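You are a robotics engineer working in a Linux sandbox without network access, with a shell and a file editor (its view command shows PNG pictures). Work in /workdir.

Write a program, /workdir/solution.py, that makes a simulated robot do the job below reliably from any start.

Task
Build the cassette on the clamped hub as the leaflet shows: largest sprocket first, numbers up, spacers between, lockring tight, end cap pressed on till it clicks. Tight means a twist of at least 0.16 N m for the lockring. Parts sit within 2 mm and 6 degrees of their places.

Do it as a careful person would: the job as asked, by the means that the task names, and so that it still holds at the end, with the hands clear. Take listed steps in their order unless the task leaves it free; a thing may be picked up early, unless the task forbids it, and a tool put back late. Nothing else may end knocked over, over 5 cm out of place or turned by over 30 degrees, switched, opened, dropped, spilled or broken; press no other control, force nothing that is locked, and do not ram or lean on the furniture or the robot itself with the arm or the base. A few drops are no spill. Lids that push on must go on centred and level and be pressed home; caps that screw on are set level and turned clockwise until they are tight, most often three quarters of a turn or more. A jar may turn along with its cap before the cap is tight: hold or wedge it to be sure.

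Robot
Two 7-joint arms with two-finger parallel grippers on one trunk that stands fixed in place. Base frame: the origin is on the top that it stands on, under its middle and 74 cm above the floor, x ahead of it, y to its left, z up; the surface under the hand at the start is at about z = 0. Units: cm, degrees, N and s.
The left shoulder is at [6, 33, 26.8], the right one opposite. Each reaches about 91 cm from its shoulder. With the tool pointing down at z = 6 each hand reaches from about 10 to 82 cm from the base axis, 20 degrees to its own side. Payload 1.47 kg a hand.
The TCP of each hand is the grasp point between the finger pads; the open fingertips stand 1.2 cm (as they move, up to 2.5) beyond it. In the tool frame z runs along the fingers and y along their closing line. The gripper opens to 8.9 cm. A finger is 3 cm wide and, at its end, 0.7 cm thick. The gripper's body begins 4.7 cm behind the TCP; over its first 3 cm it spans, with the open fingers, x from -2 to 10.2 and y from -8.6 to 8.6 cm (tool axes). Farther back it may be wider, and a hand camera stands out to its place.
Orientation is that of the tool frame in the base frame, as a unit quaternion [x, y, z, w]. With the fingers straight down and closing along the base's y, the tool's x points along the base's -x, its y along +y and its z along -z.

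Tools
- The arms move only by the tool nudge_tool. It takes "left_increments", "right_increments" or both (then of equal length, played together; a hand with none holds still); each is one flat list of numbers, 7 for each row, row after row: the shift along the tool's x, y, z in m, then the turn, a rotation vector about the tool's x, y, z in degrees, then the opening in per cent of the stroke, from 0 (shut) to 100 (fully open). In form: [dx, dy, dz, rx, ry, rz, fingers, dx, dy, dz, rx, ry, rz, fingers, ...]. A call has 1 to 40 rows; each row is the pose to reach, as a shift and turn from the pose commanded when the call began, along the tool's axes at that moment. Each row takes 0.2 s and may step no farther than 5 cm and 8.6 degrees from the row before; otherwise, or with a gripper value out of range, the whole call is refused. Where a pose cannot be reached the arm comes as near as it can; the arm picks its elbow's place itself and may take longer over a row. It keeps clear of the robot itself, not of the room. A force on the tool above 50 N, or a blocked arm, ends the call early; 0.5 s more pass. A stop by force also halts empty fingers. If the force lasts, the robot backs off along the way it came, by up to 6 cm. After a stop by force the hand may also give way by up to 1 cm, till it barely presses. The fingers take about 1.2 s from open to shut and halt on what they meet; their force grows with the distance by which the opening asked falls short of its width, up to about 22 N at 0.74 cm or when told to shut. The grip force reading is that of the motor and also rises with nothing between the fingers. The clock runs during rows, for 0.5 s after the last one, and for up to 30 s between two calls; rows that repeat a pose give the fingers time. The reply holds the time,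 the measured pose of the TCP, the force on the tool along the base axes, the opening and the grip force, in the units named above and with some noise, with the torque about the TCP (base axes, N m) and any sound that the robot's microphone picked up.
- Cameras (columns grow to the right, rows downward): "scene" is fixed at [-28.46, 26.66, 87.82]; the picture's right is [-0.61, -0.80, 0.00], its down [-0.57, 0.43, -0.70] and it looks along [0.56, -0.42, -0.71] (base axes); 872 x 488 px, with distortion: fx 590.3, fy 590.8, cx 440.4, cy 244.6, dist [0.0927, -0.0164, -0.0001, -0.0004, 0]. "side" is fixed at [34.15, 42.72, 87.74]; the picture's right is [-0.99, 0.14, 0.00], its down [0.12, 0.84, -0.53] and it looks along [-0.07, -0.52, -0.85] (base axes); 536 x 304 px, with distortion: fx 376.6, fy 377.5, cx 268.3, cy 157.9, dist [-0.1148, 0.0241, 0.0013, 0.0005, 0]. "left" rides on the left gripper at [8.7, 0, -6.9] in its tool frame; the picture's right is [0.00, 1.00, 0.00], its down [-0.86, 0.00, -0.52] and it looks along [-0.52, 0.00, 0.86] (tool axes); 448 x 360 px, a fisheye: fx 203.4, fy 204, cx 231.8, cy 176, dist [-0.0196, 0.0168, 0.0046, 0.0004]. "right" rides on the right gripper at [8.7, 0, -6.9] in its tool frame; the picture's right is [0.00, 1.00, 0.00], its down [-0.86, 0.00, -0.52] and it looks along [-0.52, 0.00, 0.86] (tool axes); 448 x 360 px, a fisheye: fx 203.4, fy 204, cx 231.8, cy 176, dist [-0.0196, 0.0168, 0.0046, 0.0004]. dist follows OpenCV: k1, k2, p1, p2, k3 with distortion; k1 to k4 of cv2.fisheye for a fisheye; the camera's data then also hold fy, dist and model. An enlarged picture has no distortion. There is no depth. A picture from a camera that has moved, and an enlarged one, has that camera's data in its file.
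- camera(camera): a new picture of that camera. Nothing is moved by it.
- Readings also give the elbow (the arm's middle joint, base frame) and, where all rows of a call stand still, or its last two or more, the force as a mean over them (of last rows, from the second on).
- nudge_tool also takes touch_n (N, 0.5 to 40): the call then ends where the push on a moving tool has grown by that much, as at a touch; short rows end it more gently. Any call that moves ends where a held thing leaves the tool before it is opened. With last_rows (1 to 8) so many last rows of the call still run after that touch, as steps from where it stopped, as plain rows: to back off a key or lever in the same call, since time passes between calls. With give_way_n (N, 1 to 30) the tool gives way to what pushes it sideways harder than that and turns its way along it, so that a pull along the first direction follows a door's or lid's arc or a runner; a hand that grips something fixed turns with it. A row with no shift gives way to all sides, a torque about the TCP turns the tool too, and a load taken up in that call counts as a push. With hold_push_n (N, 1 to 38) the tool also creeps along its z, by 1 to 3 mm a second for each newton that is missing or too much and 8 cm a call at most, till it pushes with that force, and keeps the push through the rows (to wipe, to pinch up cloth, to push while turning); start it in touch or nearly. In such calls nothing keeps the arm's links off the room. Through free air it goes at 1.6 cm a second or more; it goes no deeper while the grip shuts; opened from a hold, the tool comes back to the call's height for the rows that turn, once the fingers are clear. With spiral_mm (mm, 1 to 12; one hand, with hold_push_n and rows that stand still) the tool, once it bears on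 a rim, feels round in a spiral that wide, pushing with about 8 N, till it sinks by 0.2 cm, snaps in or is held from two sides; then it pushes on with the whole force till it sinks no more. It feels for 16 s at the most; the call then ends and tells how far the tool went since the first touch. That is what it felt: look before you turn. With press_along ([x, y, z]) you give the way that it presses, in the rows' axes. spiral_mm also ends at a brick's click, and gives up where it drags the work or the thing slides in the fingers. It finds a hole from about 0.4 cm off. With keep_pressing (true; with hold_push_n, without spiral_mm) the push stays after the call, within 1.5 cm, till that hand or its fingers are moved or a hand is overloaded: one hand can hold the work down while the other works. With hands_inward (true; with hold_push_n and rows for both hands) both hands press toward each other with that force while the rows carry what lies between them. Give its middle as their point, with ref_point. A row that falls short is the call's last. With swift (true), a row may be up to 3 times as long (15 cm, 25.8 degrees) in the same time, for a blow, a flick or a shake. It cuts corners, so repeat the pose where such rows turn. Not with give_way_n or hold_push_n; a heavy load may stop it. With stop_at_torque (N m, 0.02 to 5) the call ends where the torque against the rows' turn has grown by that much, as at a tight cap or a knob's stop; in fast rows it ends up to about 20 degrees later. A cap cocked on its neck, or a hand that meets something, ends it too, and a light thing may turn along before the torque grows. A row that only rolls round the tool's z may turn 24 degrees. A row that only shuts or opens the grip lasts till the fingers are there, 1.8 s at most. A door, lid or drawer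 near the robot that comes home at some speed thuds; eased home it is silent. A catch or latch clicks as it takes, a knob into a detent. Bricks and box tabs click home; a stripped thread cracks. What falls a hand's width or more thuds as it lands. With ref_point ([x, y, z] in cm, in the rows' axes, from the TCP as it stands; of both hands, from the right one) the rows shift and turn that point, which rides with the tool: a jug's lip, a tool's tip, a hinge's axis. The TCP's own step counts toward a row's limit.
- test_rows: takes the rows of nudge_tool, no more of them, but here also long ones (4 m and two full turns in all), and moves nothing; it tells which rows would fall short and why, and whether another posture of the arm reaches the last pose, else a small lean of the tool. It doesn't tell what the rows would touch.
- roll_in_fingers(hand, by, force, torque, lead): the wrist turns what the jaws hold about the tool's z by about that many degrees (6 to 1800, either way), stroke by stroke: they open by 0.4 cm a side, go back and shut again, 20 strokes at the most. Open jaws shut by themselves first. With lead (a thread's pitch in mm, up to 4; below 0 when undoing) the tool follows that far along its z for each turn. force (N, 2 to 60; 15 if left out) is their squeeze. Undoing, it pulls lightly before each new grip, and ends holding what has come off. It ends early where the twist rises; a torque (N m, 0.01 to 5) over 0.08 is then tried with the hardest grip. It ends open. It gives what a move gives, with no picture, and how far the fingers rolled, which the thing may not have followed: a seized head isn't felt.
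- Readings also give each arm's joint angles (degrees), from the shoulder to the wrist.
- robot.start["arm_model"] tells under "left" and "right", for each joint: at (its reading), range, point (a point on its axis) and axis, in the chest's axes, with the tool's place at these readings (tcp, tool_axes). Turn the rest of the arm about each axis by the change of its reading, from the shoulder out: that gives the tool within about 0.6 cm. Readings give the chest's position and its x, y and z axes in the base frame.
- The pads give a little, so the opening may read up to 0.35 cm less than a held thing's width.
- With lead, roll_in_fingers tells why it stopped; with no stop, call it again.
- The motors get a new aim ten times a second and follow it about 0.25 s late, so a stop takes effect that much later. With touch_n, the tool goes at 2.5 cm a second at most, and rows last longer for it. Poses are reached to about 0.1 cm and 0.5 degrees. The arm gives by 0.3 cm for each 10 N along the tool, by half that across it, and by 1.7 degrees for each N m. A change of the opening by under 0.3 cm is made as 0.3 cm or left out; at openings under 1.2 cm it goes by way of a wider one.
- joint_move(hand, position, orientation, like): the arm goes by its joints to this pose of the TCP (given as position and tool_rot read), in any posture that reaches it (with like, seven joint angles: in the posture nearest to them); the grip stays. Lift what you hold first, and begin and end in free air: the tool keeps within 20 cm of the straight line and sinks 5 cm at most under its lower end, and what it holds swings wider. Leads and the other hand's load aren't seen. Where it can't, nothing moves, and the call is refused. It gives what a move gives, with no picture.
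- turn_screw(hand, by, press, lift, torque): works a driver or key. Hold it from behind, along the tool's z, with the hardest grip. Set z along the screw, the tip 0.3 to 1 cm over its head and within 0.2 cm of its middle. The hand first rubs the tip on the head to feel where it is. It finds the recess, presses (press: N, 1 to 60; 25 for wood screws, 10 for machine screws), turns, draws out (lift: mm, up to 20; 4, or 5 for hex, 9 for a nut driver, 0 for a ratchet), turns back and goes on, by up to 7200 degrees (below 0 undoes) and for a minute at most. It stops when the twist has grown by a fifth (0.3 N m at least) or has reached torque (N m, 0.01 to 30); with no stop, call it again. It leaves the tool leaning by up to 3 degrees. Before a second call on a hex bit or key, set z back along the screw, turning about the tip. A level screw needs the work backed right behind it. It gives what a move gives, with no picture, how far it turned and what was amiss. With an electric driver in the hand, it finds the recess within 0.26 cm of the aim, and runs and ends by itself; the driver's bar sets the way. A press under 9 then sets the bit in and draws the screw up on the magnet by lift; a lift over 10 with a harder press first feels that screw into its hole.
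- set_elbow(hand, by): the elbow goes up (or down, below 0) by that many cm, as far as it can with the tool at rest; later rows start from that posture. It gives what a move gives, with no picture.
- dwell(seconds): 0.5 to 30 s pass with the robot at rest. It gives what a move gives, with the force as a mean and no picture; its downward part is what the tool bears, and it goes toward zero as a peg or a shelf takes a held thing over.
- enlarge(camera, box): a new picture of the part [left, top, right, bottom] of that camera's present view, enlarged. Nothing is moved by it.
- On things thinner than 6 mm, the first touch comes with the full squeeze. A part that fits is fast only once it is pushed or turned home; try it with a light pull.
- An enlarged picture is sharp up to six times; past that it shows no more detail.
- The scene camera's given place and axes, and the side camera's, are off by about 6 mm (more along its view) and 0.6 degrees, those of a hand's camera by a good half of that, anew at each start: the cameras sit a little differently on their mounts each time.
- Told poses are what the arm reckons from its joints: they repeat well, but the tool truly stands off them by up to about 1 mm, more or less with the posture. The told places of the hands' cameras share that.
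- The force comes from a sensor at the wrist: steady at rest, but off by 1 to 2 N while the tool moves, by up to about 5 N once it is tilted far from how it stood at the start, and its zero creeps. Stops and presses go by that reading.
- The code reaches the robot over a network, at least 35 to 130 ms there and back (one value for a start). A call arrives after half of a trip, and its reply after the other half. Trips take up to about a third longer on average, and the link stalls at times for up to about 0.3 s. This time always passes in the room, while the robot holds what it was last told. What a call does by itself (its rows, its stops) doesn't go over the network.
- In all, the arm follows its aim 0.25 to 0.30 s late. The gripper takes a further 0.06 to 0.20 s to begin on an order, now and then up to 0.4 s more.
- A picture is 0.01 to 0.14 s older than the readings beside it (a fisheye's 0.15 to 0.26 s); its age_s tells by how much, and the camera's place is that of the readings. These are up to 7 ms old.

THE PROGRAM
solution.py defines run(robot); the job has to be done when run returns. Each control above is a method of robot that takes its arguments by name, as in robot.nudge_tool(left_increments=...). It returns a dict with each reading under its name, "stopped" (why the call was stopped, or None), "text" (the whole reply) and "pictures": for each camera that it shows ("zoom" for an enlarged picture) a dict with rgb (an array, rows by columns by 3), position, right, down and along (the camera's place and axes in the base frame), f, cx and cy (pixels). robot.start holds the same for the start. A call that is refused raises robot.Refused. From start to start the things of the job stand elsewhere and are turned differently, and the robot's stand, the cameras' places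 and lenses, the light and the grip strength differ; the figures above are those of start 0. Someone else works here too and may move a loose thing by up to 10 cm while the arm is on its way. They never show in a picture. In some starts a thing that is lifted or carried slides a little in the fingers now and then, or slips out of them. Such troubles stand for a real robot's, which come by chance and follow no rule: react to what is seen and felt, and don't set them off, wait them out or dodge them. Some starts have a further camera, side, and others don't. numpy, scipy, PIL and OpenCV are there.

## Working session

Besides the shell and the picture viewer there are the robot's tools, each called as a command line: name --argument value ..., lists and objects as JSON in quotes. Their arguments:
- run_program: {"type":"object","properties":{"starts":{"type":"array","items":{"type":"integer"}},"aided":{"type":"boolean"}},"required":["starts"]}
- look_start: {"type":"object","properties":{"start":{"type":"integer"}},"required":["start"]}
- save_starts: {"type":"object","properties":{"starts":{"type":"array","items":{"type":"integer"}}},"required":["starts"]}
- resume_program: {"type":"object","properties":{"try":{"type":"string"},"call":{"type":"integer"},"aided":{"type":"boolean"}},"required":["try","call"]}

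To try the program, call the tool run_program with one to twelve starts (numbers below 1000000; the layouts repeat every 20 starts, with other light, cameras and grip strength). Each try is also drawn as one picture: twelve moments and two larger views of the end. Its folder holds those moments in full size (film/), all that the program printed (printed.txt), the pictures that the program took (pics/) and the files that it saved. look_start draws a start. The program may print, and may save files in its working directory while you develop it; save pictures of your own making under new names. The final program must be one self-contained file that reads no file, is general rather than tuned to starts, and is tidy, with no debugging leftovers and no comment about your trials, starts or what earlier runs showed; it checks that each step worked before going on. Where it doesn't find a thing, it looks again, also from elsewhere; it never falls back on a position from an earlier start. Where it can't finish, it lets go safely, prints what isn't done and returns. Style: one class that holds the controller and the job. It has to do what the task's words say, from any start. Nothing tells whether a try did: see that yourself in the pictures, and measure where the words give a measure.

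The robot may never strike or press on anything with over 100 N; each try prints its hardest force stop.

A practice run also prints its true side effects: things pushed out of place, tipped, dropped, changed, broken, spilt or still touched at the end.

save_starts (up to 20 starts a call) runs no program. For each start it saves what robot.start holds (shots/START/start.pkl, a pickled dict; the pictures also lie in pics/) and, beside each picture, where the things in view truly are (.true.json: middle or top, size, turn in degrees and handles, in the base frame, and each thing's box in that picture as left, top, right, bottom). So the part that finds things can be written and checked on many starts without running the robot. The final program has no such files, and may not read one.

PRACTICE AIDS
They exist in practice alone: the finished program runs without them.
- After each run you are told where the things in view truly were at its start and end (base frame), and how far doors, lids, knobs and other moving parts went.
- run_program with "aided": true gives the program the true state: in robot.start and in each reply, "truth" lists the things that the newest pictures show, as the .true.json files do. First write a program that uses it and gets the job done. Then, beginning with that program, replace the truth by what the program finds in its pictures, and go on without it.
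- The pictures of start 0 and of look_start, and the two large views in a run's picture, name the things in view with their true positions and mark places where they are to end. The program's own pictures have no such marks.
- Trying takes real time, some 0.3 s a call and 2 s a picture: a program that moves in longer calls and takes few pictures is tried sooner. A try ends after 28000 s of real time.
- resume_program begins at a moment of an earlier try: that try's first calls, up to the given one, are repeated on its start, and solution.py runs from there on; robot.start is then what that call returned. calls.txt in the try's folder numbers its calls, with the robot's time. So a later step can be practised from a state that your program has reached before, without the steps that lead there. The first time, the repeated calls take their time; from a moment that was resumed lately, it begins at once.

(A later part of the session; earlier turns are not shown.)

```bash
cd /workdir && cat src/p0_head.py src/p0b_parts.py src/p1_util.py src/p1b_shapes.py src/p2_init.py src/p3_arm.py
```

```text
"""Builds a nine-speed cassette on a clamped hub.

Sprockets are pinched by their faces and fed onto the splines from the side while the other hand's camera watches
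from above. Spacers, lockring and end cap are taken by their rims and lined up with the carrying hand's own camera.
Lengths are in cm and angles in degrees; a pose is a pair (position, rotation matrix) in the base frame.
"""
from contextlib import suppress
from functools import partial
from itertools import islice

import cv2
import numpy as np
from scipy.optimize import least_squares, linear_sum_assignment
from scipy.spatial.distance import cdist
from scipy.spatial.transform import Rotation

HANDS = ("left", "right")
OTHER = {"left": "right", "right": "left"}
UP, LEVEL, ORIGIN = np.array([0.0, 0.0, 1.0]), np.eye(3), np.zeros(3)
STROKE, NO_LOAD = 8.9, np.zeros((0, 4))

# The right arm with all joints at zero, from the foot of its column; the left arm is its mirror image.
FOOT = np.array([6.0, -33.0, 0.0])
JOINT_POINTS = [(0, 0, 26.8), (0, 0, 26.8), (0, 0, 56.1), (5.25, 0, 56.1), (-2.5, 0, 90.35), (-2.5, 0, 90.35),
                (-10.1, 0, 100.05)]
JOINT_AXES = [(0, 0, 1), (0, 1, 0)] * 3 + [(0, 0, 1)]
JOINT_RANGE = np.array([(-175, 175), (-116, 118), (-175, 175), (-3, 181), (-175, 175), (-95, 178), (-175, 175)], float)
ZERO_TCP = (-10.1, 0, 115.03)
ZERO_TOOL = np.diag([-1.0, -1.0, 1.0])
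REST = np.array([-35, -40, 0, 115, 0, 105, 0], float)
CAMERA_PLACE = np.array([8.7, 0.0, -6.9])
CAMERA_AXES = np.array([[0, 1, 0], [-0.8555, 0, -0.5178], [-0.5178, 0, 0.8555]]).T

# Balls that wrap the robot: (link, x, y, z, radius) for an arm, (x, y, z, radius) for a gripper and the mast.
ARM_BALLS = np.array([
    (1, 0, 0, 21, 5.3), (1, 0, -1, 27, 5.8),
    (2, 0, 8.5, 26.8, 5.6), (2, 0, 9, 33, 5.2), (2, 0, 6, 39.5, 5.2), (2, 0, 0.5, 42.5, 5.2), (3, 0, 0, 49, 4.9),
    (3, 5.25, 0.5, 56.1, 5.2), (4, 5.25, -8, 56.1, 5), (4, 1, -8.5, 61.5, 4.8), (4, -2.5, -6, 67, 4.8),
    (4, -2.5, -0.5, 69, 4.8), (5, -2.5, 0, 75, 4.4), (5, -2.5, -2, 81, 4.4), (5, -2.5, -7, 84.5, 4.2),
    (5, -2.5, -7, 90.35, 4.4), (6, -2.5, 0.5, 90.35, 4.5), (6, -10.1, 0, 89, 4.5), (6, -10.1, 0, 95, 4.3)])
GRIPPER_BALLS = np.array([(0, 0, -15.5, 4.3), (0, 0, -11.5, 4.4), (0, 2.2, -7.6, 3.3), (0, -2.2, -7.6, 3.3),
                          (9.1, 0, -8.2, 2.1), (5.5, 0, -10.5, 1.2), (-4.2, 0, -10, 2.7)])
COLUMNS = [(np.array([6.0, y, 8.5]), UP, 6.4, 8.5) for y in (33, -33)]
MAST_BALLS = np.array([(0, 0, 2, 4.8), (3.5, 0, 8.5, 3.2), (-1, 0, 8.5, 3.4), (-8, 0, 8.5, 3.4), (-18, 0, 74, 5),
                       (-19, 0, 82, 7), (-15, 0, 90, 9)] + [(1.24 - 0.26 * z, 0, z, 2.8) for z in range(13, 70, 4)])

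# The plates in their order: teeth (0 for the spoke guard) and outer radius.
PLATES = [(0, 7.1)] + [(n, 0.635 / np.sin(np.pi / n) + 0.22) for n in (32, 28, 25, 22, 20, 18, 16, 14, 12)]
PLATE_THICK, SPLINE_PITCH, FIRST_SMALL = 0.18, 40, 6
FEED_BEARINGS, FEED_DEPTH, TWISTS = range(50, 101, 10), 13.8, (0, 0, 1.5, -1.5, 3, -3)
RACK_HALF, RACK_TOP, SLOT_FLOOR, SLOT_PITCH = (11.55, 5.65), 2.0, 0.6, 4.83
SPACER_RADIUS, SPACER_BORE, SPACER_THICK, PEG_RADIUS, PEG_TOP = 2.07, 1.8, 0.255, 1.72, 2.85
FLANGE_RADIUS, FLANGE_TOP, SHOULDER_TOP, BODY_TOP, AXLE_TOP = 3.1, 10.3, 10.8, 14.6, 16.2

# Mixes of the logarithms of red, green and blue.
GREY = np.array([1, 1, 1], np.float32) / 3
BLUE = np.array([-1, 0, 1], np.float32)
RED = np.array([1, -0.5, -0.5], np.float32)
EITHER = np.array([GREY, BLUE])

# The round parts: outer radius, radius of the hole that shows, height of the wall that shows, the mix of colours in
# which they look dark, the height of their top where they are kept, and how far under it the fingertips go.
ROUND = {"pegged spacer": (SPACER_RADIUS, SPACER_BORE, SPACER_THICK, GREY, PEG_TOP, 0.75),
         "spacer": (SPACER_RADIUS, SPACER_BORE, SPACER_THICK, GREY, SPACER_THICK, 0.75),
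         "lockring": (1.87, 1.17, 0.9, -RED, 1.4, 1.0),
         "end cap": (0.95, 0, 2.0, GREY, 2.0, 1.35)}
SPACER_BIAS = np.array([0.02, 0.03, 0])
LOCKRING_SET, LOCKRING_TIGHT, CAP_HOME = 15.9, 15.3, 16.7


def unit(v):
    return np.asarray(v, float) / np.linalg.norm(v, axis=-1, keepdims=True)


def heading(angle):
    """Level unit vectors at these angles from the base's x axis."""
    a = np.radians(angle)
    return np.stack([np.cos(a), np.sin(a), 0 * a], -1)


def turn(axis, angle):
    return Rotation.from_rotvec(np.asarray(axis, float) * angle, degrees=True).as_matrix()


def tool_frame(along, closing):
    """The tool's axes for fingers that point this way and close along that line."""
    return np.column_stack([np.cross(closing, along), closing, along])


def upright(bearing):
    """The tool's axes with the fingers straight down and the camera toward this bearing."""
    return tool_frame(-UP, np.cross(heading(bearing), UP))


def bearing_of(v):
    return np.degrees(np.arctan2(v[1], v[0]))


def wrap(angle, period):
    return (angle + period / 2) % period - period / 2


def finger_reach(width):
    """How far the fingertips stand beyond the TCP at this opening."""
    return np.sqrt(30.25 - (width / 2 - 0.89) ** 2) - 2.99


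def share_of(found):
    return found[-1]


def level(xy, z):
    return np.array([xy[0], xy[1], z], float)


def drum_gap(centres, radii, drums):
    """The least gap between each set of balls and cylinders given as (middle, axis, radius, half height)."""
    gap = np.full(len(centres), np.inf)
    for middle, axis, radius, half in drums:
        along = (centres - middle) @ axis
        across = np.sqrt(np.maximum(((centres - middle) ** 2).sum(2) - along ** 2, 0))
        away = np.hypot(np.maximum(np.abs(along) - half, 0), np.maximum(across - radius, 0))
        gap = np.minimum(gap, (away - radii).min(1))
    return gap


def seat(k):
    """The height of a plate's middle on the hub."""
    return SHOULDER_TOP + (k - 1) * (PLATE_THICK + SPACER_THICK) + PLATE_THICK / 2 if k else FLANGE_TOP + 0.125



def axle_poses(k, axle, flat, step, tilts):
    """Ways in which a plate can lie round the axle: level on the splines, or hooked on their top."""
    centred = [(level(axle, z), flat) for z in np.linspace(seat(k), BODY_TOP, 4 if k < FIRST_SMALL else 2)]
    return centred + [(level(axle, BODY_TOP - tilt / 60) + 0.8 * heading(a), turn(heading(a + 90), tilt) @ flat)
                      for a in range(0, 360, step) for tilt in tilts]


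def rim_width(k):
    """A sprocket's width between two flat fingers that each bear on two teeth."""
    return 2 * PLATES[k][1] * np.cos(np.pi / PLATES[k][0])
def outline(points):
    """A closed line as short strokes. Each stroke has the darker side on its left, seen from above."""
    return np.stack([points, np.roll(points, -1, 0)], 1)


def circle(middle, radius, count=48):
    return outline(middle + radius * heading(np.arange(count) * 360 / count))


def sample(image, pixels):
    flat = np.asarray(pixels, np.float32).reshape(-1, 2)
    rows = -(-len(flat) // 4096)
    grid = np.resize(flat, (rows, 4096, 2)) if rows > 1 else flat[None]
    values = cv2.remap(image, grid, None, cv2.INTER_LINEAR, borderValue=(np.nan,) * 4)
    return values.reshape(-1, *image.shape[2:])[:len(flat)].reshape(pixels.shape[:-1] + image.shape[2:])


def bore_shape():
    """A sprocket's splined bore, with a notch along x."""
    corners = [(-20, 1.623), (-9.7, 1.648), (-9.4, 1.774), (-3, 1.752), (3, 1.752), (9.4, 1.774), (9.7, 1.648)]
    angles, radii = np.transpose([(a + k, r) for k in range(0, 360, SPLINE_PITCH) for a, r in corners])
    return outline(heading(angles) * radii[:, None])


def rim_shape(k):
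    """The outer edge of a plate, with a gap between two teeth along y."""
    teeth, radius = PLATES[k]
    if not teeth:
        return circle(np.zeros(3), radius, 120)
    steps, drops = (0, 0.2, 0.3, 0.41, 0.59, 0.7, 0.8), (0.58, 0.48, 0.3, 0.03, 0.03, 0.3, 0.48)
    angles = 90 + 360 * (np.arange(teeth)[:, None] + steps).ravel() / teeth
    return outline(heading(angles) * (radius - np.tile(drops, teeth))[:, None])


def polygon(corners, pieces):
    return outline(np.vstack([np.linspace(a, b, pieces, endpoint=False) for a, b in outline(np.asarray(corners))]))


def plate_shape(k):
    """All edges of a plate, each with the metal on its left."""
    teeth, radius = PLATES[k]
    if teeth:
        radii = np.array([2.31, radius - 1.2, radius - 1.17, radius - 1.2, 2.31])[:, None]
        holes = [bore_shape()] + [polygon(radii * heading(a + np.array([-9.6, -9.6, 0, 9.6, 9.6])), 3)
                                  for a in range(0, 360, SPLINE_PITCH) if teeth >= 20]
    else:
        holes = [circle(np.zeros(3), 2.04)] + [circle(4.7 * heading(a), 0.45, 12) for a in range(0, 360, 30)]
    return np.vstack([rim_shape(k)] + [hole[:, ::-1] for hole in holes])


def flanks(shape, eye):
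    """Which strokes of a level shape top a wall that faces the eye."""
    return (np.cross(shape[:, 1] - shape[:, 0], UP) * (eye - shape.mean(1))).sum(1) > 0


def silhouette(shape, height, eye):
    """The outline of a body whose upper face is this shape."""
    return shape - flanks(shape, eye)[:, None, None] * UP * height


def plate_edges(k, eye):
    """The edges of a plate's near face, and those of its far face that show."""
    shape, toward = plate_shape(k), UP * np.sign(eye[2]) * PLATE_THICK / 2
    return np.vstack([shape + toward, shape[flanks(shape, eye)] - toward])


def round_edges(name, eye):
    """The outline of a round part about the middle of its top."""
    radius, bore, wall = ROUND[name][:3]
    rings = [circle(ORIGIN, radius)] + [circle(ORIGIN, bore)[:, ::-1]] * (name == "spacer")
    return silhouette(np.vstack(rings), wall, eye)



def grid(half, step):
    ticks = np.arange(-half, half + step / 2, step)
    return np.stack([*np.meshgrid(ticks, ticks, indexing="ij"), np.zeros((len(ticks),) * 2)], -1)


class CassetteBuilder:
    def __init__(self, robot):
        self.robot = robot
        self.reading = robot.start
        self.rng = np.random.default_rng(1)
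        self.aim = {hand: self.pose(hand) for hand in HANDS}
        self.opening = {hand: STROKE for hand in HANDS}
        self.load = {hand: NO_LOAD for hand in HANDS}
        self.source = {}
        self.heard = ""
        self.mount = {hand: np.zeros(6) for hand in HANDS}
        self.wide = []
        self.searches = 0
        self.attempt = 0
        self.hub = None
        self.axis = {}
        self.phase = 0.0
        self.racked = {}
        self.spacers = []
        self.missed = None
        self.cloud = np.zeros((0, 3))
        self.stacked = {}
        self.placed = set()
        self.boxes = self.room(np.array([26.0, 0, 0]), clutter=17)

    def log(self, *items):  #DBG
        print(f"[{self.reading['t']:.0f}]", *[np.round(i, 2).tolist() if isinstance(i, (np.ndarray, float, np.floating)) else i for i in items], file=open("log.txt", "a"))  #DBG

    @staticmethod
    def room(hub, clutter=3.0, ease=0):
        """Boxes round the bench top, the leaflets that lean behind the hub, the wall and the kits to both sides."""
        lean, square = turn([0, 1, 0], 33), np.eye(3)
        return [(hub + [0, 0, -40], square, np.array([150, 150, 40])),
                (hub + [10, 0, 0], square, np.array([26, 150, clutter])),
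                (hub + [14 + ease, 0, 0] + lean @ [10, 0, 15], lean, np.array([10, 150, 15])),
                (hub + [41, 0, 50], square, np.array([8, 150, 60])),
                (hub + [3, -49, -ease], square, np.array([10, 14, 11])),
                (hub + [3, 50, -ease], square, np.array([10, 14, 8]))]

    def drums(self):
        """Cylinders round the hub, its stack and the racked plates: (middle, axis, radius, half height)."""
        drums = [(p, axes[:, 2], PLATES[k][1], 0.1) for k, (p, axes) in self.racked.items()]
        if self.hub is not None:
            drums += [(level(self.hub, 8.0), UP, 1.8, 8.0), (level(self.hub, 5.5), UP, 7.1 if self.stacked else 3.3, 5.5)]
            drums += [(level(self.hub, 12.0), UP, 4.5, 0.8)] * (len(self.stacked) > 6)
        return drums

    # ------------------------------------------------------------------ arm model and planning

    @staticmethod
    def mirrored(hand, points):
        return (np.asarray(points, float) + FOOT) * [1, -1 if hand == "left" else 1, 1]

    def chain(self, hand, q):
        """Rotation and shift of every link, and the joints' axes at zero, for a batch of postures."""
        points = self.mirrored(hand, JOINT_POINTS)
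        axes = np.array(JOINT_AXES, float) * [1, 1, -1 if hand == "left" else 1]
        cross = np.cross(np.eye(3), axes[:, None])
        a = np.radians(np.atleast_2d(q))[..., None, None]
        own = np.eye(3) + np.sin(a) * cross + (1 - np.cos(a)) * (cross @ cross)
        own_shift = points[..., None] - own @ points[..., None]
        rot, shift = np.tile(np.eye(3), (len(a), 8, 1, 1)), np.zeros((len(a), 8, 3))
        for j in range(7):
            shift[:, j + 1] = shift[:, j] + (rot[:, j] @ own_shift[:, j])[..., 0]
            rot[:, j + 1] = rot[:, j] @ own[:, j]
        return rot, shift, points, axes

    def forward(self, hand, q):
        rot, shift, _, _ = self.chain(hand, q)
        return rot[:, 7] @ self.mirrored(hand, ZERO_TCP) + shift[:, 7], rot[:, 7] @ ZERO_TOOL

    def inverse(self, hand, p, axes, q, steps):
        """Damped least squares from a batch of postures; gives the postures and which of them reach their pose."""
        for _ in range(steps):
            rot, shift, points, hinges = self.chain(hand, q)
            tcp = rot[:, 7] @ self.mirrored(hand, ZERO_TCP) + shift[:, 7]
            twist = Rotation.from_matrix(axes @ ZERO_TOOL @ rot[:, 7].transpose(0, 2, 1)).as_rotvec()
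            error = np.hstack([(p - tcp) / 30, twist])
            if np.abs(error).max() < 1e-5:
                break
            hinge = (rot[:, :7] @ hinges[..., None])[..., 0]
            lever = tcp[:, None] - (rot[:, :7] @ points[..., None])[..., 0] - shift[:, :7]
            jac = np.concatenate([np.cross(hinge, lever) / 30, hinge], 2)
            dq = np.degrees(jac @ np.linalg.solve(jac.transpose(0, 2, 1) @ jac + 1e-3 * np.eye(6), error[..., None]))
            q = q + dq[..., 0] / np.maximum(1, np.abs(dq).max(1) / 30)
            q = np.clip(q, JOINT_RANGE[:, 0] + 4, JOINT_RANGE[:, 1] - 4)
        return q, np.abs(error).max(1) < 1e-3

    def balls(self, hand, q, width=None):
        """Centres, radii and links of the balls round an arm; link 8 stands for the fingers and their load."""
        width = self.opening[hand] if width is None else width
        half, tip = width / 2, finger_reach(width)
        knuckles = [(0, s * (3.9 + 0.72 * half), -4.3 - 0.5 * half, 1.5) for s in (1, -1)]
        fingers = [(0, s * (half + y), tip - z, 1.55) for s in (1, -1) for y, z in ((1, 4.3), (0.4, 1.4))]
        tool = np.vstack([GRIPPER_BALLS, knuckles, fingers, self.load[hand]])
        link = np.r_[ARM_BALLS[:, 0], [7] * (len(GRIPPER_BALLS) + 2), [8] * (4 + len(self.load[hand]))].astype(int)
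        centres = np.vstack([self.mirrored(hand, ARM_BALLS[:, 1:4]),
                             self.mirrored(hand, ZERO_TCP) + tool[:, :3] @ ZERO_TOOL])
        rot, shift, _, _ = self.chain(hand, q)
        moved = (rot[:, np.minimum(link, 7)] @ centres[..., None])[..., 0] + shift[:, np.minimum(link, 7)]
        return moved, np.r_[ARM_BALLS[:, 4], tool[:, 3]], link

    def clearance(self, hand, q, width=None, at_work=False, other=None):
        """The least gap round the arm in each posture. At work, the fingers may come close to the parts."""
        centres, radii, link = self.balls(hand, q, width)
        theirs, their_radii, _ = self.balls(OTHER[hand], self.joints(OTHER[hand]) if other is None else other)
        fixed = np.vstack([MAST_BALLS, np.c_[theirs[0], their_radii]])
        c, r = centres[:, link >= 2], radii[link >= 2]
        apart = (c ** 2).sum(2)[..., None] + (fixed[:, :3] ** 2).sum(1) - 2 * c @ fixed[:, :3].T
        gap = (np.sqrt(np.maximum(apart, 0)) - r[:, None] - fixed[:, 3]).min((1, 2))
        i, j = np.nonzero(np.minimum(link, 7) - link[:, None] >= 3)
        gap = np.minimum(gap, (np.linalg.norm(centres[:, i] - centres[:, j], axis=2) - radii[i] - radii[j]).min(1) - 1)
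        gap = np.minimum(gap, centres[:, link >= 7, 0].min(1) + 15)
        gap = np.minimum(gap, drum_gap(centres[:, link >= 3], radii[link >= 3], COLUMNS))
        if at_work:
            c, r = c[:, link[link >= 2] < 8], r[link[link >= 2] < 8]
        for middle, axes, half in self.boxes:
            out = np.abs((c - middle) @ axes) - half
            away = np.linalg.norm(np.maximum(out, 0), axis=2) + np.minimum(out.max(2), 0)
            gap = np.minimum(gap, (away - r).min(1))
        return np.minimum(gap, drum_gap(c, r, self.drums()))

    def stations(self, hand, tracks, seeds, width=None, other=None):
        """Postures from which the tool can follow the poses of a track: track, posture and cost of each."""
        index = np.repeat(np.arange(len(tracks)), seeds)
        q = self.rng.uniform([-120, -70, -120, 40, -170, 0, -170], [120, 90, 120, 170, 170, 150, 170], (len(index), 7))
        q[::seeds] = self.joints(hand)
        first, cost = q, np.zeros((len(index), 3))
        for k in range(len(tracks[0])):
            p, axes = (np.array([track[k][n] for track in tracks])[index] for n in (0, 1))
            new, fine = self.inverse(hand, p, axes, q, 10 if k else 40)
            first = first if k else new
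            swing = np.abs(new - q).max(1) * (k > 0)
            fine &= swing < 50
            index, first, q, cost, swing = index[fine], first[fine], new[fine], cost[fine], swing[fine]
            if not len(q):
                break
            gap = self.clearance(hand, q, width, k > 0, other)
            room = np.minimum(q - JOINT_RANGE[:, 0], JOINT_RANGE[:, 1] - q).min(1)
            cost = np.maximum(cost, np.c_[60 * (3 - gap), 10 * (20 - room), 5 * (swing - 20)])
            index, first, q, cost = (a[(gap > 0.3) & (room > (6 if k else 13))] for a in (index, first, q, cost))
            if not len(q):
                break
        return index, first, cost.sum(1)

    @staticmethod
    def between(q0, q1, step=3):
        return q0 + np.linspace(0, 1, int(np.abs(q1 - q0).max() / step) + 2)[:, None] * (q1 - q0)

    def route(self, hand, start, goal, margin, detour):
        """Postures that lead from start to goal on straight joint paths, found by growing two random trees."""
        need = np.minimum(margin, self.clearance(hand, [start, goal]) - 0.2)

        def free(a, b):
            for step in (12, 3):
                q = self.between(a, b, step)
                near = [n + np.abs(q - end).max(1) / 15 for n, end in zip(need, (start, goal))]
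                if (self.clearance(hand, q) < np.minimum(margin, np.minimum(*near))).any():
                    return False
            return True

        def samples(count, spread):
            q = start + self.rng.uniform(0, 1, (count, 1)) * (goal - start) + self.rng.normal(0, 1, (count, 7)) * spread
            return np.clip(q, JOINT_RANGE[:, 0] + 18, JOINT_RANGE[:, 1] - 18)

        if not detour and free(start, goal):
            return [goal]
        vias = samples(400, self.rng.uniform(6, 40, (400, 1)))
        vias = vias[self.clearance(hand, vias) > margin]
        for via in vias[np.argsort(np.linalg.norm(vias - start, axis=1) + np.linalg.norm(vias - goal, axis=1))[:100]]:
            if free(start, via) and free(via, goal):
                return [via, goal]
        trees = [[[start]], [[goal]]]
        for n in range(1200):
            aim = samples(1, 25 + n / 20)[0]
            mine = min(trees[n % 2], key=lambda branch: np.linalg.norm(branch[-1] - aim))
            tip = mine[-1] + (aim - mine[-1]) * min(1, self.rng.uniform(8, 35) / np.abs(aim - mine[-1]).max())
            if not free(mine[-1], tip):
                continue
            trees[n % 2].append(mine + [tip])
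            theirs = min(trees[1 - n % 2], key=lambda branch: np.linalg.norm(branch[-1] - tip))
            if free(tip, theirs[-1]):
                path = (mine + [tip] + theirs[::-1])[::-1 if n % 2 else 1]
                short, i = [], 0
                while i < len(path) - 1:
                    i = next(j for j in range(len(path) - 1, i, -1) if j == i + 1 or free(path[i], path[j]))
                    short.append(path[i])
                return short
        return None

    def hops(self, hand, q0, q1):
        """Splits a straight joint path into pieces that joint_move follows as they are."""
        p = self.forward(hand, self.between(q0, q1))[0]
        straight = np.linspace(p[0], p[-1], len(p))
        if p[:, 2].min() > min(p[0, 2], p[-1, 2]) - 3.5 and np.linalg.norm(p - straight, axis=1).max() < 16:
            return [q1]
        return self.hops(hand, q0, (q0 + q1) / 2) + self.hops(hand, (q0 + q1) / 2, q1)
```

```bash
cd /workdir && cat src/p4_move.py src/p5_pic.py src/p6_fit.py
```

```text
    # ------------------------------------------------------------------ motion

    def joints(self, hand):
        return np.array(self.reading[hand + "_joint angles"], float)

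    def pose(self, hand):
        return (np.array(self.reading[hand + "_position"], float),
                Rotation.from_quat(self.reading[hand + "_tool_rot"]).as_matrix())

    def width(self, hand):
        return self.reading[hand + "_gripper_width"]

    def force(self, hand):
        return np.array(self.reading[hand + "_ft_force"], float)

    def take_in(self, hand, reply, goal=None):
        """Keeps the readings of a move, checks that a held part is still there and tells whether the goal was met."""
        self.reading = reply
        self.heard += "".join(line for line in reply["text"].splitlines() if line.startswith("heard"))
        arrived = goal is not None and not reply["stopped"] and "out of reach" not in reply["text"]
        self.aim[hand] = goal if arrived else self.pose(hand)
        if not self.opening[hand] and (self.width(hand) < 0.04 or "left the tool" in (reply["stopped"] or "")):
            self.opening[hand], self.load[hand], self.missed = 1.6, NO_LOAD, self.pose(hand)[0]
            self.log('LOST', hand, self.pose(hand)[0], self.width(hand), reply['stopped'], self.heard[-30:])  #DBG
            raise RuntimeError(f"the {hand} hand has lost its part")
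        return arrived

    def hop(self, hand, q):
        """One straight move of the joints, made only if its way is free; tells whether the arm got to that posture."""
        gaps = self.clearance(hand, self.between(self.joints(hand), q))
        if gaps.min() < min(0.2, gaps[0] - 0.3):
            self.log('hop not free', gaps.min())  #DBG
            return False
        p, axes = (a[0] for a in self.forward(hand, q))
        try:
            reply = self.robot.joint_move(hand=hand, position=p.tolist(), like=q.tolist(),
                                          orientation=Rotation.from_matrix(axes).as_quat().tolist())
        except self.robot.Refused as e:
            self.log('REFUSED', hand, q, str(e)[:200])  #DBG
            return False
        self.log('jm', hand, p, q, 'dq', np.abs(np.array(reply[hand + '_joint angles']) - q).max(), reply['stopped'])  #DBG
        if not self.take_in(hand, reply, (p, axes)):
            raise RuntimeError(f"the {hand} arm met something on its way")
        planned, real = self.balls(hand, [q, self.joints(hand)])[0]
        return np.linalg.norm(planned - real, axis=1).max() < 4

    def travel(self, hand, goal):
        """Takes the arm to a posture through free air; tells whether it got there."""
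        for margin, detour in ((3.5, False), (2.5, False), (3.0, True), (2.0, True), (1.5, True)):
            way = [self.joints(hand)] + (self.route(hand, self.joints(hand), goal, margin, detour) or [])
            if len(way) > 1 and all(self.hop(hand, q) for a, b in zip(way, way[1:]) for q in self.hops(hand, a, b)):
                return True
        return False

    def go(self, hand, tracks, extra=0.0):
        """Takes the arm to the start of the track that suits it best, and tells which track that is.

        After each failure of a step the choice is left more to chance, so that the same one is not made again.
        """
        extra = extra + self.rng.uniform(0, 25 * self.attempt, len(tracks))
        for seeds, bound in ((20, 250), (3000 // len(tracks), np.inf)):
            index, first, cost = self.stations(hand, tracks, min(seeds, 300))
            cost = np.where(cost < bound, cost + extra[index], np.inf)
            cost += 0.5 * np.linalg.norm(first - self.joints(hand), axis=1)
            for _ in range(5):
                if not np.isfinite(cost).any():
                    break
                best = np.argmin(cost)
                track = tracks[index[best]]
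                if self.travel(hand, first[best]) and self.can_follow(hand, track):
                    self.glide(hand, track[:1], rest=0)
                    return index[best]
                self.log('station fails', hand, first[best], cost[best])  #DBG
                cost[np.abs(first - first[best]).max(1) < 25] = np.inf
        raise RuntimeError(f"the {hand} arm cannot get to its work")

    def costs(self, hand, tracks, width, seeds=12):
        """How awkward each track is for an arm while the other one is parked."""
        costs = np.full(len(tracks), np.inf)
        index, _, cost = self.stations(hand, tracks, seeds, width, REST)
        np.minimum.at(costs, index, cost)
        return costs

    def send(self, tracks, opening, extra=0.0):
        """Sends the better placed hand to one of the tracks; gives both. Extra costs may differ by hand."""
        extra = extra if isinstance(extra, dict) else dict.fromkeys(HANDS, extra)
        for seeds in (12, 60):
            costs = {hand: (self.costs(hand, tracks, opening, seeds) + extra[hand]).min() for hand in HANDS}
            if min(costs.values()) < 300:
                break
        self.log('send', {h: round(min(v, 9999)) for h, v in costs.items()})  #DBG
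        for hand in sorted(HANDS, key=costs.get):
            self.park(OTHER[hand])
            self.grip(hand, opening)
            with suppress(RuntimeError):
                return hand, self.go(hand, tracks, extra[hand])
        raise RuntimeError("neither arm can get to its work")

    def park(self, hand):
        goal = np.r_[REST[:6], np.clip(self.joints(hand)[6], -120, 120)]
        if np.abs(self.joints(hand) - goal)[:6].max() > 8 and not self.travel(hand, goal):
            raise RuntimeError(f"the {hand} arm finds no free way back")

    def rows(self, hand, poses):
        p0, axes0 = self.aim[hand]
        rows = [np.r_[(p - p0) @ axes0 / 100, Rotation.from_matrix(axes0.T @ axes).as_rotvec(degrees=True),
                      np.clip(100 * self.opening[hand] / STROKE, 0, 100)] for p, axes in poses]
        return {hand + "_increments": np.ravel(rows).tolist()}

    def can_follow(self, hand, poses):
        text = "" if len(poses) < 2 else self.robot.test_rows(**self.rows(hand, poses))["text"]
        if "short" in text: self.log('test rows', text[:400])  #DBG
        return "short" not in text

    def glide(self, hand, poses, opening=None, step=3.5, spin=7.0, rest=1, **options):
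        """Moves the tool straight through these poses; tells whether it got to the last one."""
        if opening is not None:
            self.opening[hand] = opening
        way = [self.aim[hand]]
        for p, axes in poses:
            last_p, last_axes = way[-1]
            twist = Rotation.from_matrix(axes @ last_axes.T).as_rotvec(degrees=True)
            count = int(max(1, np.ceil(np.linalg.norm(p - last_p) / step), np.ceil(np.linalg.norm(twist) / spin)))
            way += [(last_p + (p - last_p) * t, turn(twist, t) @ last_axes) for t in np.arange(1, count + 1) / count]
        way = way[1:] + way[-1:] * rest
        for n in range(0, len(way), 40):
            reply = self.robot.nudge_tool(**self.rows(hand, way[n:n + 40]), **options)
            self.log('glide', hand, way[-1][0], 'err', np.array(reply[hand + '_position']) - way[-1][0], 'w', reply[hand + '_gripper_width'], 'F', reply[hand + '_ft_force'], (reply['stopped'] or '')[:70], [l for l in reply['text'].split('\n') if 'reach' in l or 'heard' in l])  #DBG
            if not self.take_in(hand, reply, None if "hold_push_n" in options else way[n:n + 40][-1]):
                passed = np.argmin([np.linalg.norm(p - self.aim[hand][0]) for p, _ in way])
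                only_brushed = "left the tool" in (reply["stopped"] or "")
                return only_brushed and self.glide(hand, way[passed:], rest=0, **options)
        return True

    def shift(self, hand, by, **options):
        p, axes = self.aim[hand]
        return self.glide(hand, [(p + by, axes)], **options)

    def grip(self, hand, opening):
        self.shift(hand, np.zeros(3), opening=opening, rest=0)


    def let_go(self, hand, opening):
        self.grip(hand, opening)
        self.load[hand] = NO_LOAD
        self.source.pop(hand, None)

    def close_on(self, hand, grasp, least, most, slack=0.4):
        """Moves in gently to within slack of a pose, and grips a part whose width lies between two limits."""
        opening = self.opening[hand]
        self.glide(hand, [grasp], touch_n=5)
        if np.linalg.norm(self.pose(hand)[0] - grasp[0]) > slack:
            raise RuntimeError("the fingers met something on their way to the part")
        self.grip(hand, 0)
        if not least < self.width(hand) < most:
            self.grip(hand, opening)
            raise RuntimeError("the fingers closed on something else")

    def pick(self, hand, track, *limits):
        """Follows a track (view, approach, grasp, lift, away) and takes a part."""
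        self.glide(hand, track[1:2])
        (grasp, axes), opening, unloaded = track[2], self.opening[hand], self.force(hand)[2]
        self.close_on(hand, track[2], *limits)
        self.source[hand] = track, opening
        for lift in (grasp + UP, track[3][0]):
            self.glide(hand, [(lift, axes)], step=0.8, rest=2)
            if unloaded - self.force(hand)[2] > 3:
                self.glide(hand, [(grasp, axes)], step=0.5)
                self.let_go(hand, opening)
                raise RuntimeError("the part sticks in its holder")
        self.glide(hand, track[4:], step=1.5)

    def thread(self, hand, offset, place, axes, limit, force=6):
        """Lowers a point of a held part toward a place; where the part lands on a rim, feels round for the way in.

        Tells whether the point got below the height limit.
        """
        def is_on():
            p, tool = self.pose(hand)
            self.log('thread', (p + tool @ offset) - place, limit - place[2])  #DBG
            return (p + tool @ offset)[2] < limit

        self.glide(hand, [(place - axes @ offset, axes)], step=0.2, touch_n=force)
        if not is_on():
            self.glide(hand, [self.aim[hand]], rest=2, hold_push_n=force, spiral_mm=3, press_along=(-axes[2]).tolist())
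        return is_on()

    def put_back(self, hand):
        """Sets a held part down where it was taken from."""
        track, opening = self.source[hand]
        self.go(hand, [track[:1:-1]])
        self.glide(hand, track[3:1:-1], step=0.6, touch_n=5)
        self.let_go(hand, opening)
        self.glide(hand, track[1:2])

    def lay_down(self, hand):
        """Lowers a held part onto the bench in front of the hub, as flat as it can be held there."""
        lean = 50 * (self.width(hand) < 0.5)
        poses = [(self.hub + (-12, y, 21), turn(heading(b), lean) @ upright(b)) for y in (-8, 8) for b in range(0, 360, 30)]
        self.go(hand, [[(p, axes), (p - 10 * UP, axes)] for p, axes in poses])
        self.shift(hand, -20 * UP, touch_n=3)
        self.missed = self.pose(hand)[0]
        self.let_go(hand, min(STROKE, self.width(hand) + 1.5))
        self.shift(hand, -9 * self.aim[hand][1][:, 2])

    def back_off(self, hand):
        """Draws a hand back along its fingers if it is near to anything."""
        if self.clearance(hand, self.joints(hand))[0] < 2:
            self.shift(hand, -6 * self.aim[hand][1][:, 2], step=1.5)
    # ------------------------------------------------------------------ pictures

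    @staticmethod
    def camera_pose(eye, target, bearing):
        """The tool pose that puts a hand's camera at eye, aimed at target, with the fingers toward this bearing."""
        along = unit(target - eye)
        right = unit(np.cross(heading(bearing), along))
        axes = np.column_stack([right, np.cross(along, right), along]) @ CAMERA_AXES.T
        return eye - axes @ CAMERA_PLACE, axes

    def look(self, hand, eye, target, bearings=range(0, 360, 20)):
        """Brings a hand's camera to eye, aimed at target; gives the bearing that it took."""
        bearings = list(bearings)
        return bearings[self.go(hand, [[self.camera_pose(eye, target, b)] for b in bearings])]

    def snap(self, hand, target, radius):
        """An enlarged picture of everything within this radius of the target."""
        lens = self.robot.start["pictures"][hand]
        p, axes = self.pose(hand)
        local = ((target - p) @ axes - CAMERA_PLACE) @ CAMERA_AXES
        off_axis = np.arctan2(np.hypot(*local[:2]), local[2])
        half = np.clip(lens["f"] * np.arctan(radius / np.linalg.norm(local)), 37, 150)
        middle = [lens["cx"], lens["cy"]] + lens["f"] * off_axis * unit(local[:2] + 1e-9)
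        middle = np.clip(middle, half, np.array(lens["rgb"].shape[1::-1]) - half - 1)
        box = [int(v) for v in np.r_[middle - half, middle + half]]
        return self.develop(hand, self.robot.enlarge(camera=hand, box=box)["pictures"]["zoom"])

    def wide_snap(self, hand, target, radius):
        """A picture for searching, with the hand's own fingers and body blanked out."""
        picture = self.snap(hand, target, radius)
        p, axes = self.pose(hand)
        half, tip = self.width(hand) / 2, finger_reach(self.width(hand))
        side = [(half - 0.2, tip + 0.2), (half + 1.1, tip + 0.2), (half - 0.2, tip - 5), (half + 3.5, tip - 6.5)]
        fingers = [[(x, s * y, z) for x in (-1.7, 1.7) for y, z in side] for s in (1, -1)]
        body = [(x, y, z) for x, z in ((2.8, -4.7), (-2, -4.7), (4.5, -8)) for y in (-12, 12)]
        for corners in fingers + [body]:
            pixels = self.project(picture, p + np.array(corners) @ axes.T).astype(np.int32)
            cv2.fillConvexPoly(picture["tone"], cv2.convexHull(pixels), (np.nan,) * 3)
        return picture

    def overview(self, eye, target, radius):
        """A picture for searching, taken by whichever hand gets to eye more easily."""
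        hand, _ = self.send([[self.camera_pose(eye, target, b)] for b in range(0, 360, 20)], STROKE)
        return self.wide_snap(hand, target, radius)

    @staticmethod
    def develop(hand, shot):
        rgb = cv2.GaussianBlur(np.asarray(shot["rgb"], np.float32), (0, 0), 0.7)
        axes = Rotation.from_matrix(np.column_stack([shot["right"], shot["down"], shot["along"]])).as_matrix()
        return {"hand": hand, "tone": np.log(rgb + 10), "place": np.array(shot["position"], float), "axes": axes,
                "f": shot["f"], "centre": np.array([shot["cx"], shot["cy"]], float), "fields": {}}

    def coarsened(self, picture, middle, grain):
        """The picture with pixels that are at least grain cm wide at this place."""
        scale = min(1, np.linalg.norm(self.eye(picture, middle)) / picture["f"] / grain)
        tone = cv2.resize(picture["tone"], None, fx=scale, fy=scale, interpolation=cv2.INTER_AREA)
        centre = (picture["centre"] + 0.5) * scale - 0.5
        return {**picture, "tone": tone, "f": picture["f"] * scale, "centre": centre, "fields": {}}

    def camera(self, picture, mount=None):
        """The place and axes of a picture's camera, with the error of its mount taken out."""
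        mount = self.mount[picture["hand"]] if mount is None else mount
        return picture["place"] + picture["axes"] @ mount[:3], picture["axes"] @ turn(mount[3:], 1)

    def project(self, picture, points, mount=None):
        place, axes = self.camera(picture, mount)
        local = (points - place) @ axes
        return local[..., :2] / np.maximum(local[..., 2:], 0.1) * picture["f"] + picture["centre"]

    def on_level(self, picture, pixels, z):
        """Where the sight lines through pixels meet the level z."""
        place, axes = self.camera(picture)
        rays = (pixels - picture["centre"]) / picture["f"] @ axes[:, :2].T + axes[:, 2]
        return place + rays * ((z - place[2]) / rays[..., 2])[..., None]

    def plan_view(self, picture, middle, half, step):
        """The picture redrawn on the level through middle: the base-frame points of its cells and their tones."""
        points = middle + grid(half, step)
        return points, sample(picture["tone"], self.project(picture, points))

    @staticmethod
    def peaks(points, score, floor, apart):
        """The best-scoring points above floor, best first and no two of them nearer than apart."""
        score, found = np.nan_to_num(score, nan=-np.inf), []
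        while score.max() > floor and len(found) < 20:
            found.append(points.reshape(-1, 3)[score.argmax()])
            score = np.where(np.linalg.norm(points - found[-1], axis=-1) < apart, -np.inf, score)
        return found

    def strokes(self, picture, shape):
        """The middles of a shape's strokes in a picture and the unit vectors across them, toward the lighter side."""
        ends = self.project(picture, shape)
        run = unit(ends[..., 1, :] - ends[..., 0, :] + 1e-9)
        return ends.mean(-2), np.stack([-run[..., 1], run[..., 0]], -1)

    @staticmethod
    def contrast(picture, ahead, behind, mix):
        """The step in tone between two sets of pixels: signed for one mix, and by size for a pair of mixes."""
        step = np.nan_to_num(sample(picture["tone"], ahead) - sample(picture["tone"], behind)) @ np.transpose(mix)
        return step if np.ndim(mix) == 1 else np.linalg.norm(step, axis=-1)

    def support(self, picture, shapes, mix, blur=1.0):
        """How much contrast the picture has across each of these shapes, up to 1."""
        middles, across = self.strokes(picture, shapes)
        step = self.contrast(picture, middles + blur * across, middles - blur * across, mix)
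        return np.tanh(step / 0.25).mean(-1)

    def agreement(self, picture, shapes, blur=1.0):
        """How well the picture's edges, faint or strong, run along each of these shapes, up to 1."""
        if blur not in picture["fields"]:
            tones = picture["tone"] @ EITHER.T
            slope = np.nan_to_num(cv2.Sobel(tones, -1, 1, 0) + 1j * cv2.Sobel(tones, -1, 0, 1))
            doubled = (slope ** 2).sum(2) / ((np.abs(slope) ** 2).sum(2) + 0.04)
            picture["fields"][blur] = cv2.GaussianBlur(np.dstack([doubled.real, doubled.imag]), (0, 0), blur / 2)
        middles, across = self.strokes(picture, shapes)
        doubled = np.nan_to_num(sample(picture["fields"][blur], middles)) @ [1, 1j]
        return (doubled * (across @ [1, -1j]) ** 2).real.mean(-1)

    def fit(self, picture, model, guess, mix, reach=4.0, faint=0.06):
        """Draws a model, a function from numbers to strokes, onto the nearest edges within reach pixels.

        Gives the numbers and the share of the strokes that lie on an edge.
        """
        values = np.array(guess, float)
        for span in (reach, reach * 0.6, 2.0, 1.5, 1.5):
            middles, across = self.strokes(picture, model(values))
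            offsets = np.arange(-span - 0.5, span + 0.6, 0.25)
            line = middles[:, None] + offsets[:, None] * across[:, None]
            step = self.contrast(picture, line + 0.75 * across[:, None], line - 0.75 * across[:, None], mix)
            crest = (step[:, 1:-1] >= step[:, :-2]) & (step[:, 1:-1] > step[:, 2:])
            worth = crest * np.clip(step[:, 1:-1], 0, None) * np.exp(-0.5 * (offsets[1:-1] / span) ** 2)
            best, each = worth.argmax(1) + 1, np.arange(len(step))
            before, top, after = (step[each, best + k] for k in (-1, 0, 1))
            miss = offsets[best] + np.clip(0.125 * (after - before) / np.maximum(2 * top - before - after, 1e-6), -1, 1)
            seen = (worth.max(1) > 0) & (top > faint)
            jac = np.stack([((self.strokes(picture, model(values + 0.01 * e))[0] - middles) * across).sum(1) / 0.01
                            for e in np.eye(len(values))], 1)
            change = np.zeros(len(values))
            for scale in (span, span / 2, span / 4, 0.4):
                weight = seen * np.clip(top, 0, 0.3) / (1 + ((miss - jac @ change) / scale) ** 2) ** 2
                normal = jac.T @ (jac * weight[:, None])
                change = np.linalg.solve(normal + 1e-3 * np.diag((jac ** 2).sum(0) + 1e-3), jac.T @ (weight * miss))
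            values += change
        return values, float(np.mean(seen & (np.abs(miss - jac @ change) < 0.8)))

    def eye(self, picture, middle, axes=LEVEL):
        """Where a picture's camera stands, in the axes of a body."""
        return (self.camera(picture)[0] - middle) @ axes

    def locate(self, picture, shape, middle, axes, mix, half, swing=0, free=(0, 1, 2), reach=(8, 4)):
        """Finds a rigid shape within half cm and swing degrees of a pose: its middle, its axes and how well it fits.

        free lists what may change: 0 to 2 are shifts along the body's axes and 3 to 5 turns about them.
        """
        chosen = np.eye(6)[list(free)]

        def model(v):
            change = v @ chosen
            return (shape @ turn(change[3:], 5).T + change[:3]) @ axes.T + middle

        pixel = np.linalg.norm(self.eye(picture, middle)) / picture["f"]
        step = max(1.5 * pixel, half / 12)
        spots = grid(half, step).reshape(-1, 3)
        twists = np.linspace(-swing, swing, int(swing) + 1) / 5
        sparse = slice(None, None, len(shape) // 200 + 1)
        rate = self.agreement if mix is EITHER else partial(self.support, mix=mix)
        scores = [rate(picture, model(twist * chosen[:, 5])[sparse] + (spots @ axes.T)[:, None, None],
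                       blur=round(step / pixel, 1)) for twist in twists]
        n, spot = np.unravel_index(np.argmax(scores), np.shape(scores))
        values = chosen @ np.r_[spots[spot], 0, 0, twists[n]]
        for span in reach:
            values, share = self.fit(picture, model, values, mix, span)
        change = values @ chosen
        return middle + axes @ change[:3], axes @ turn(change[3:], 5), share
```

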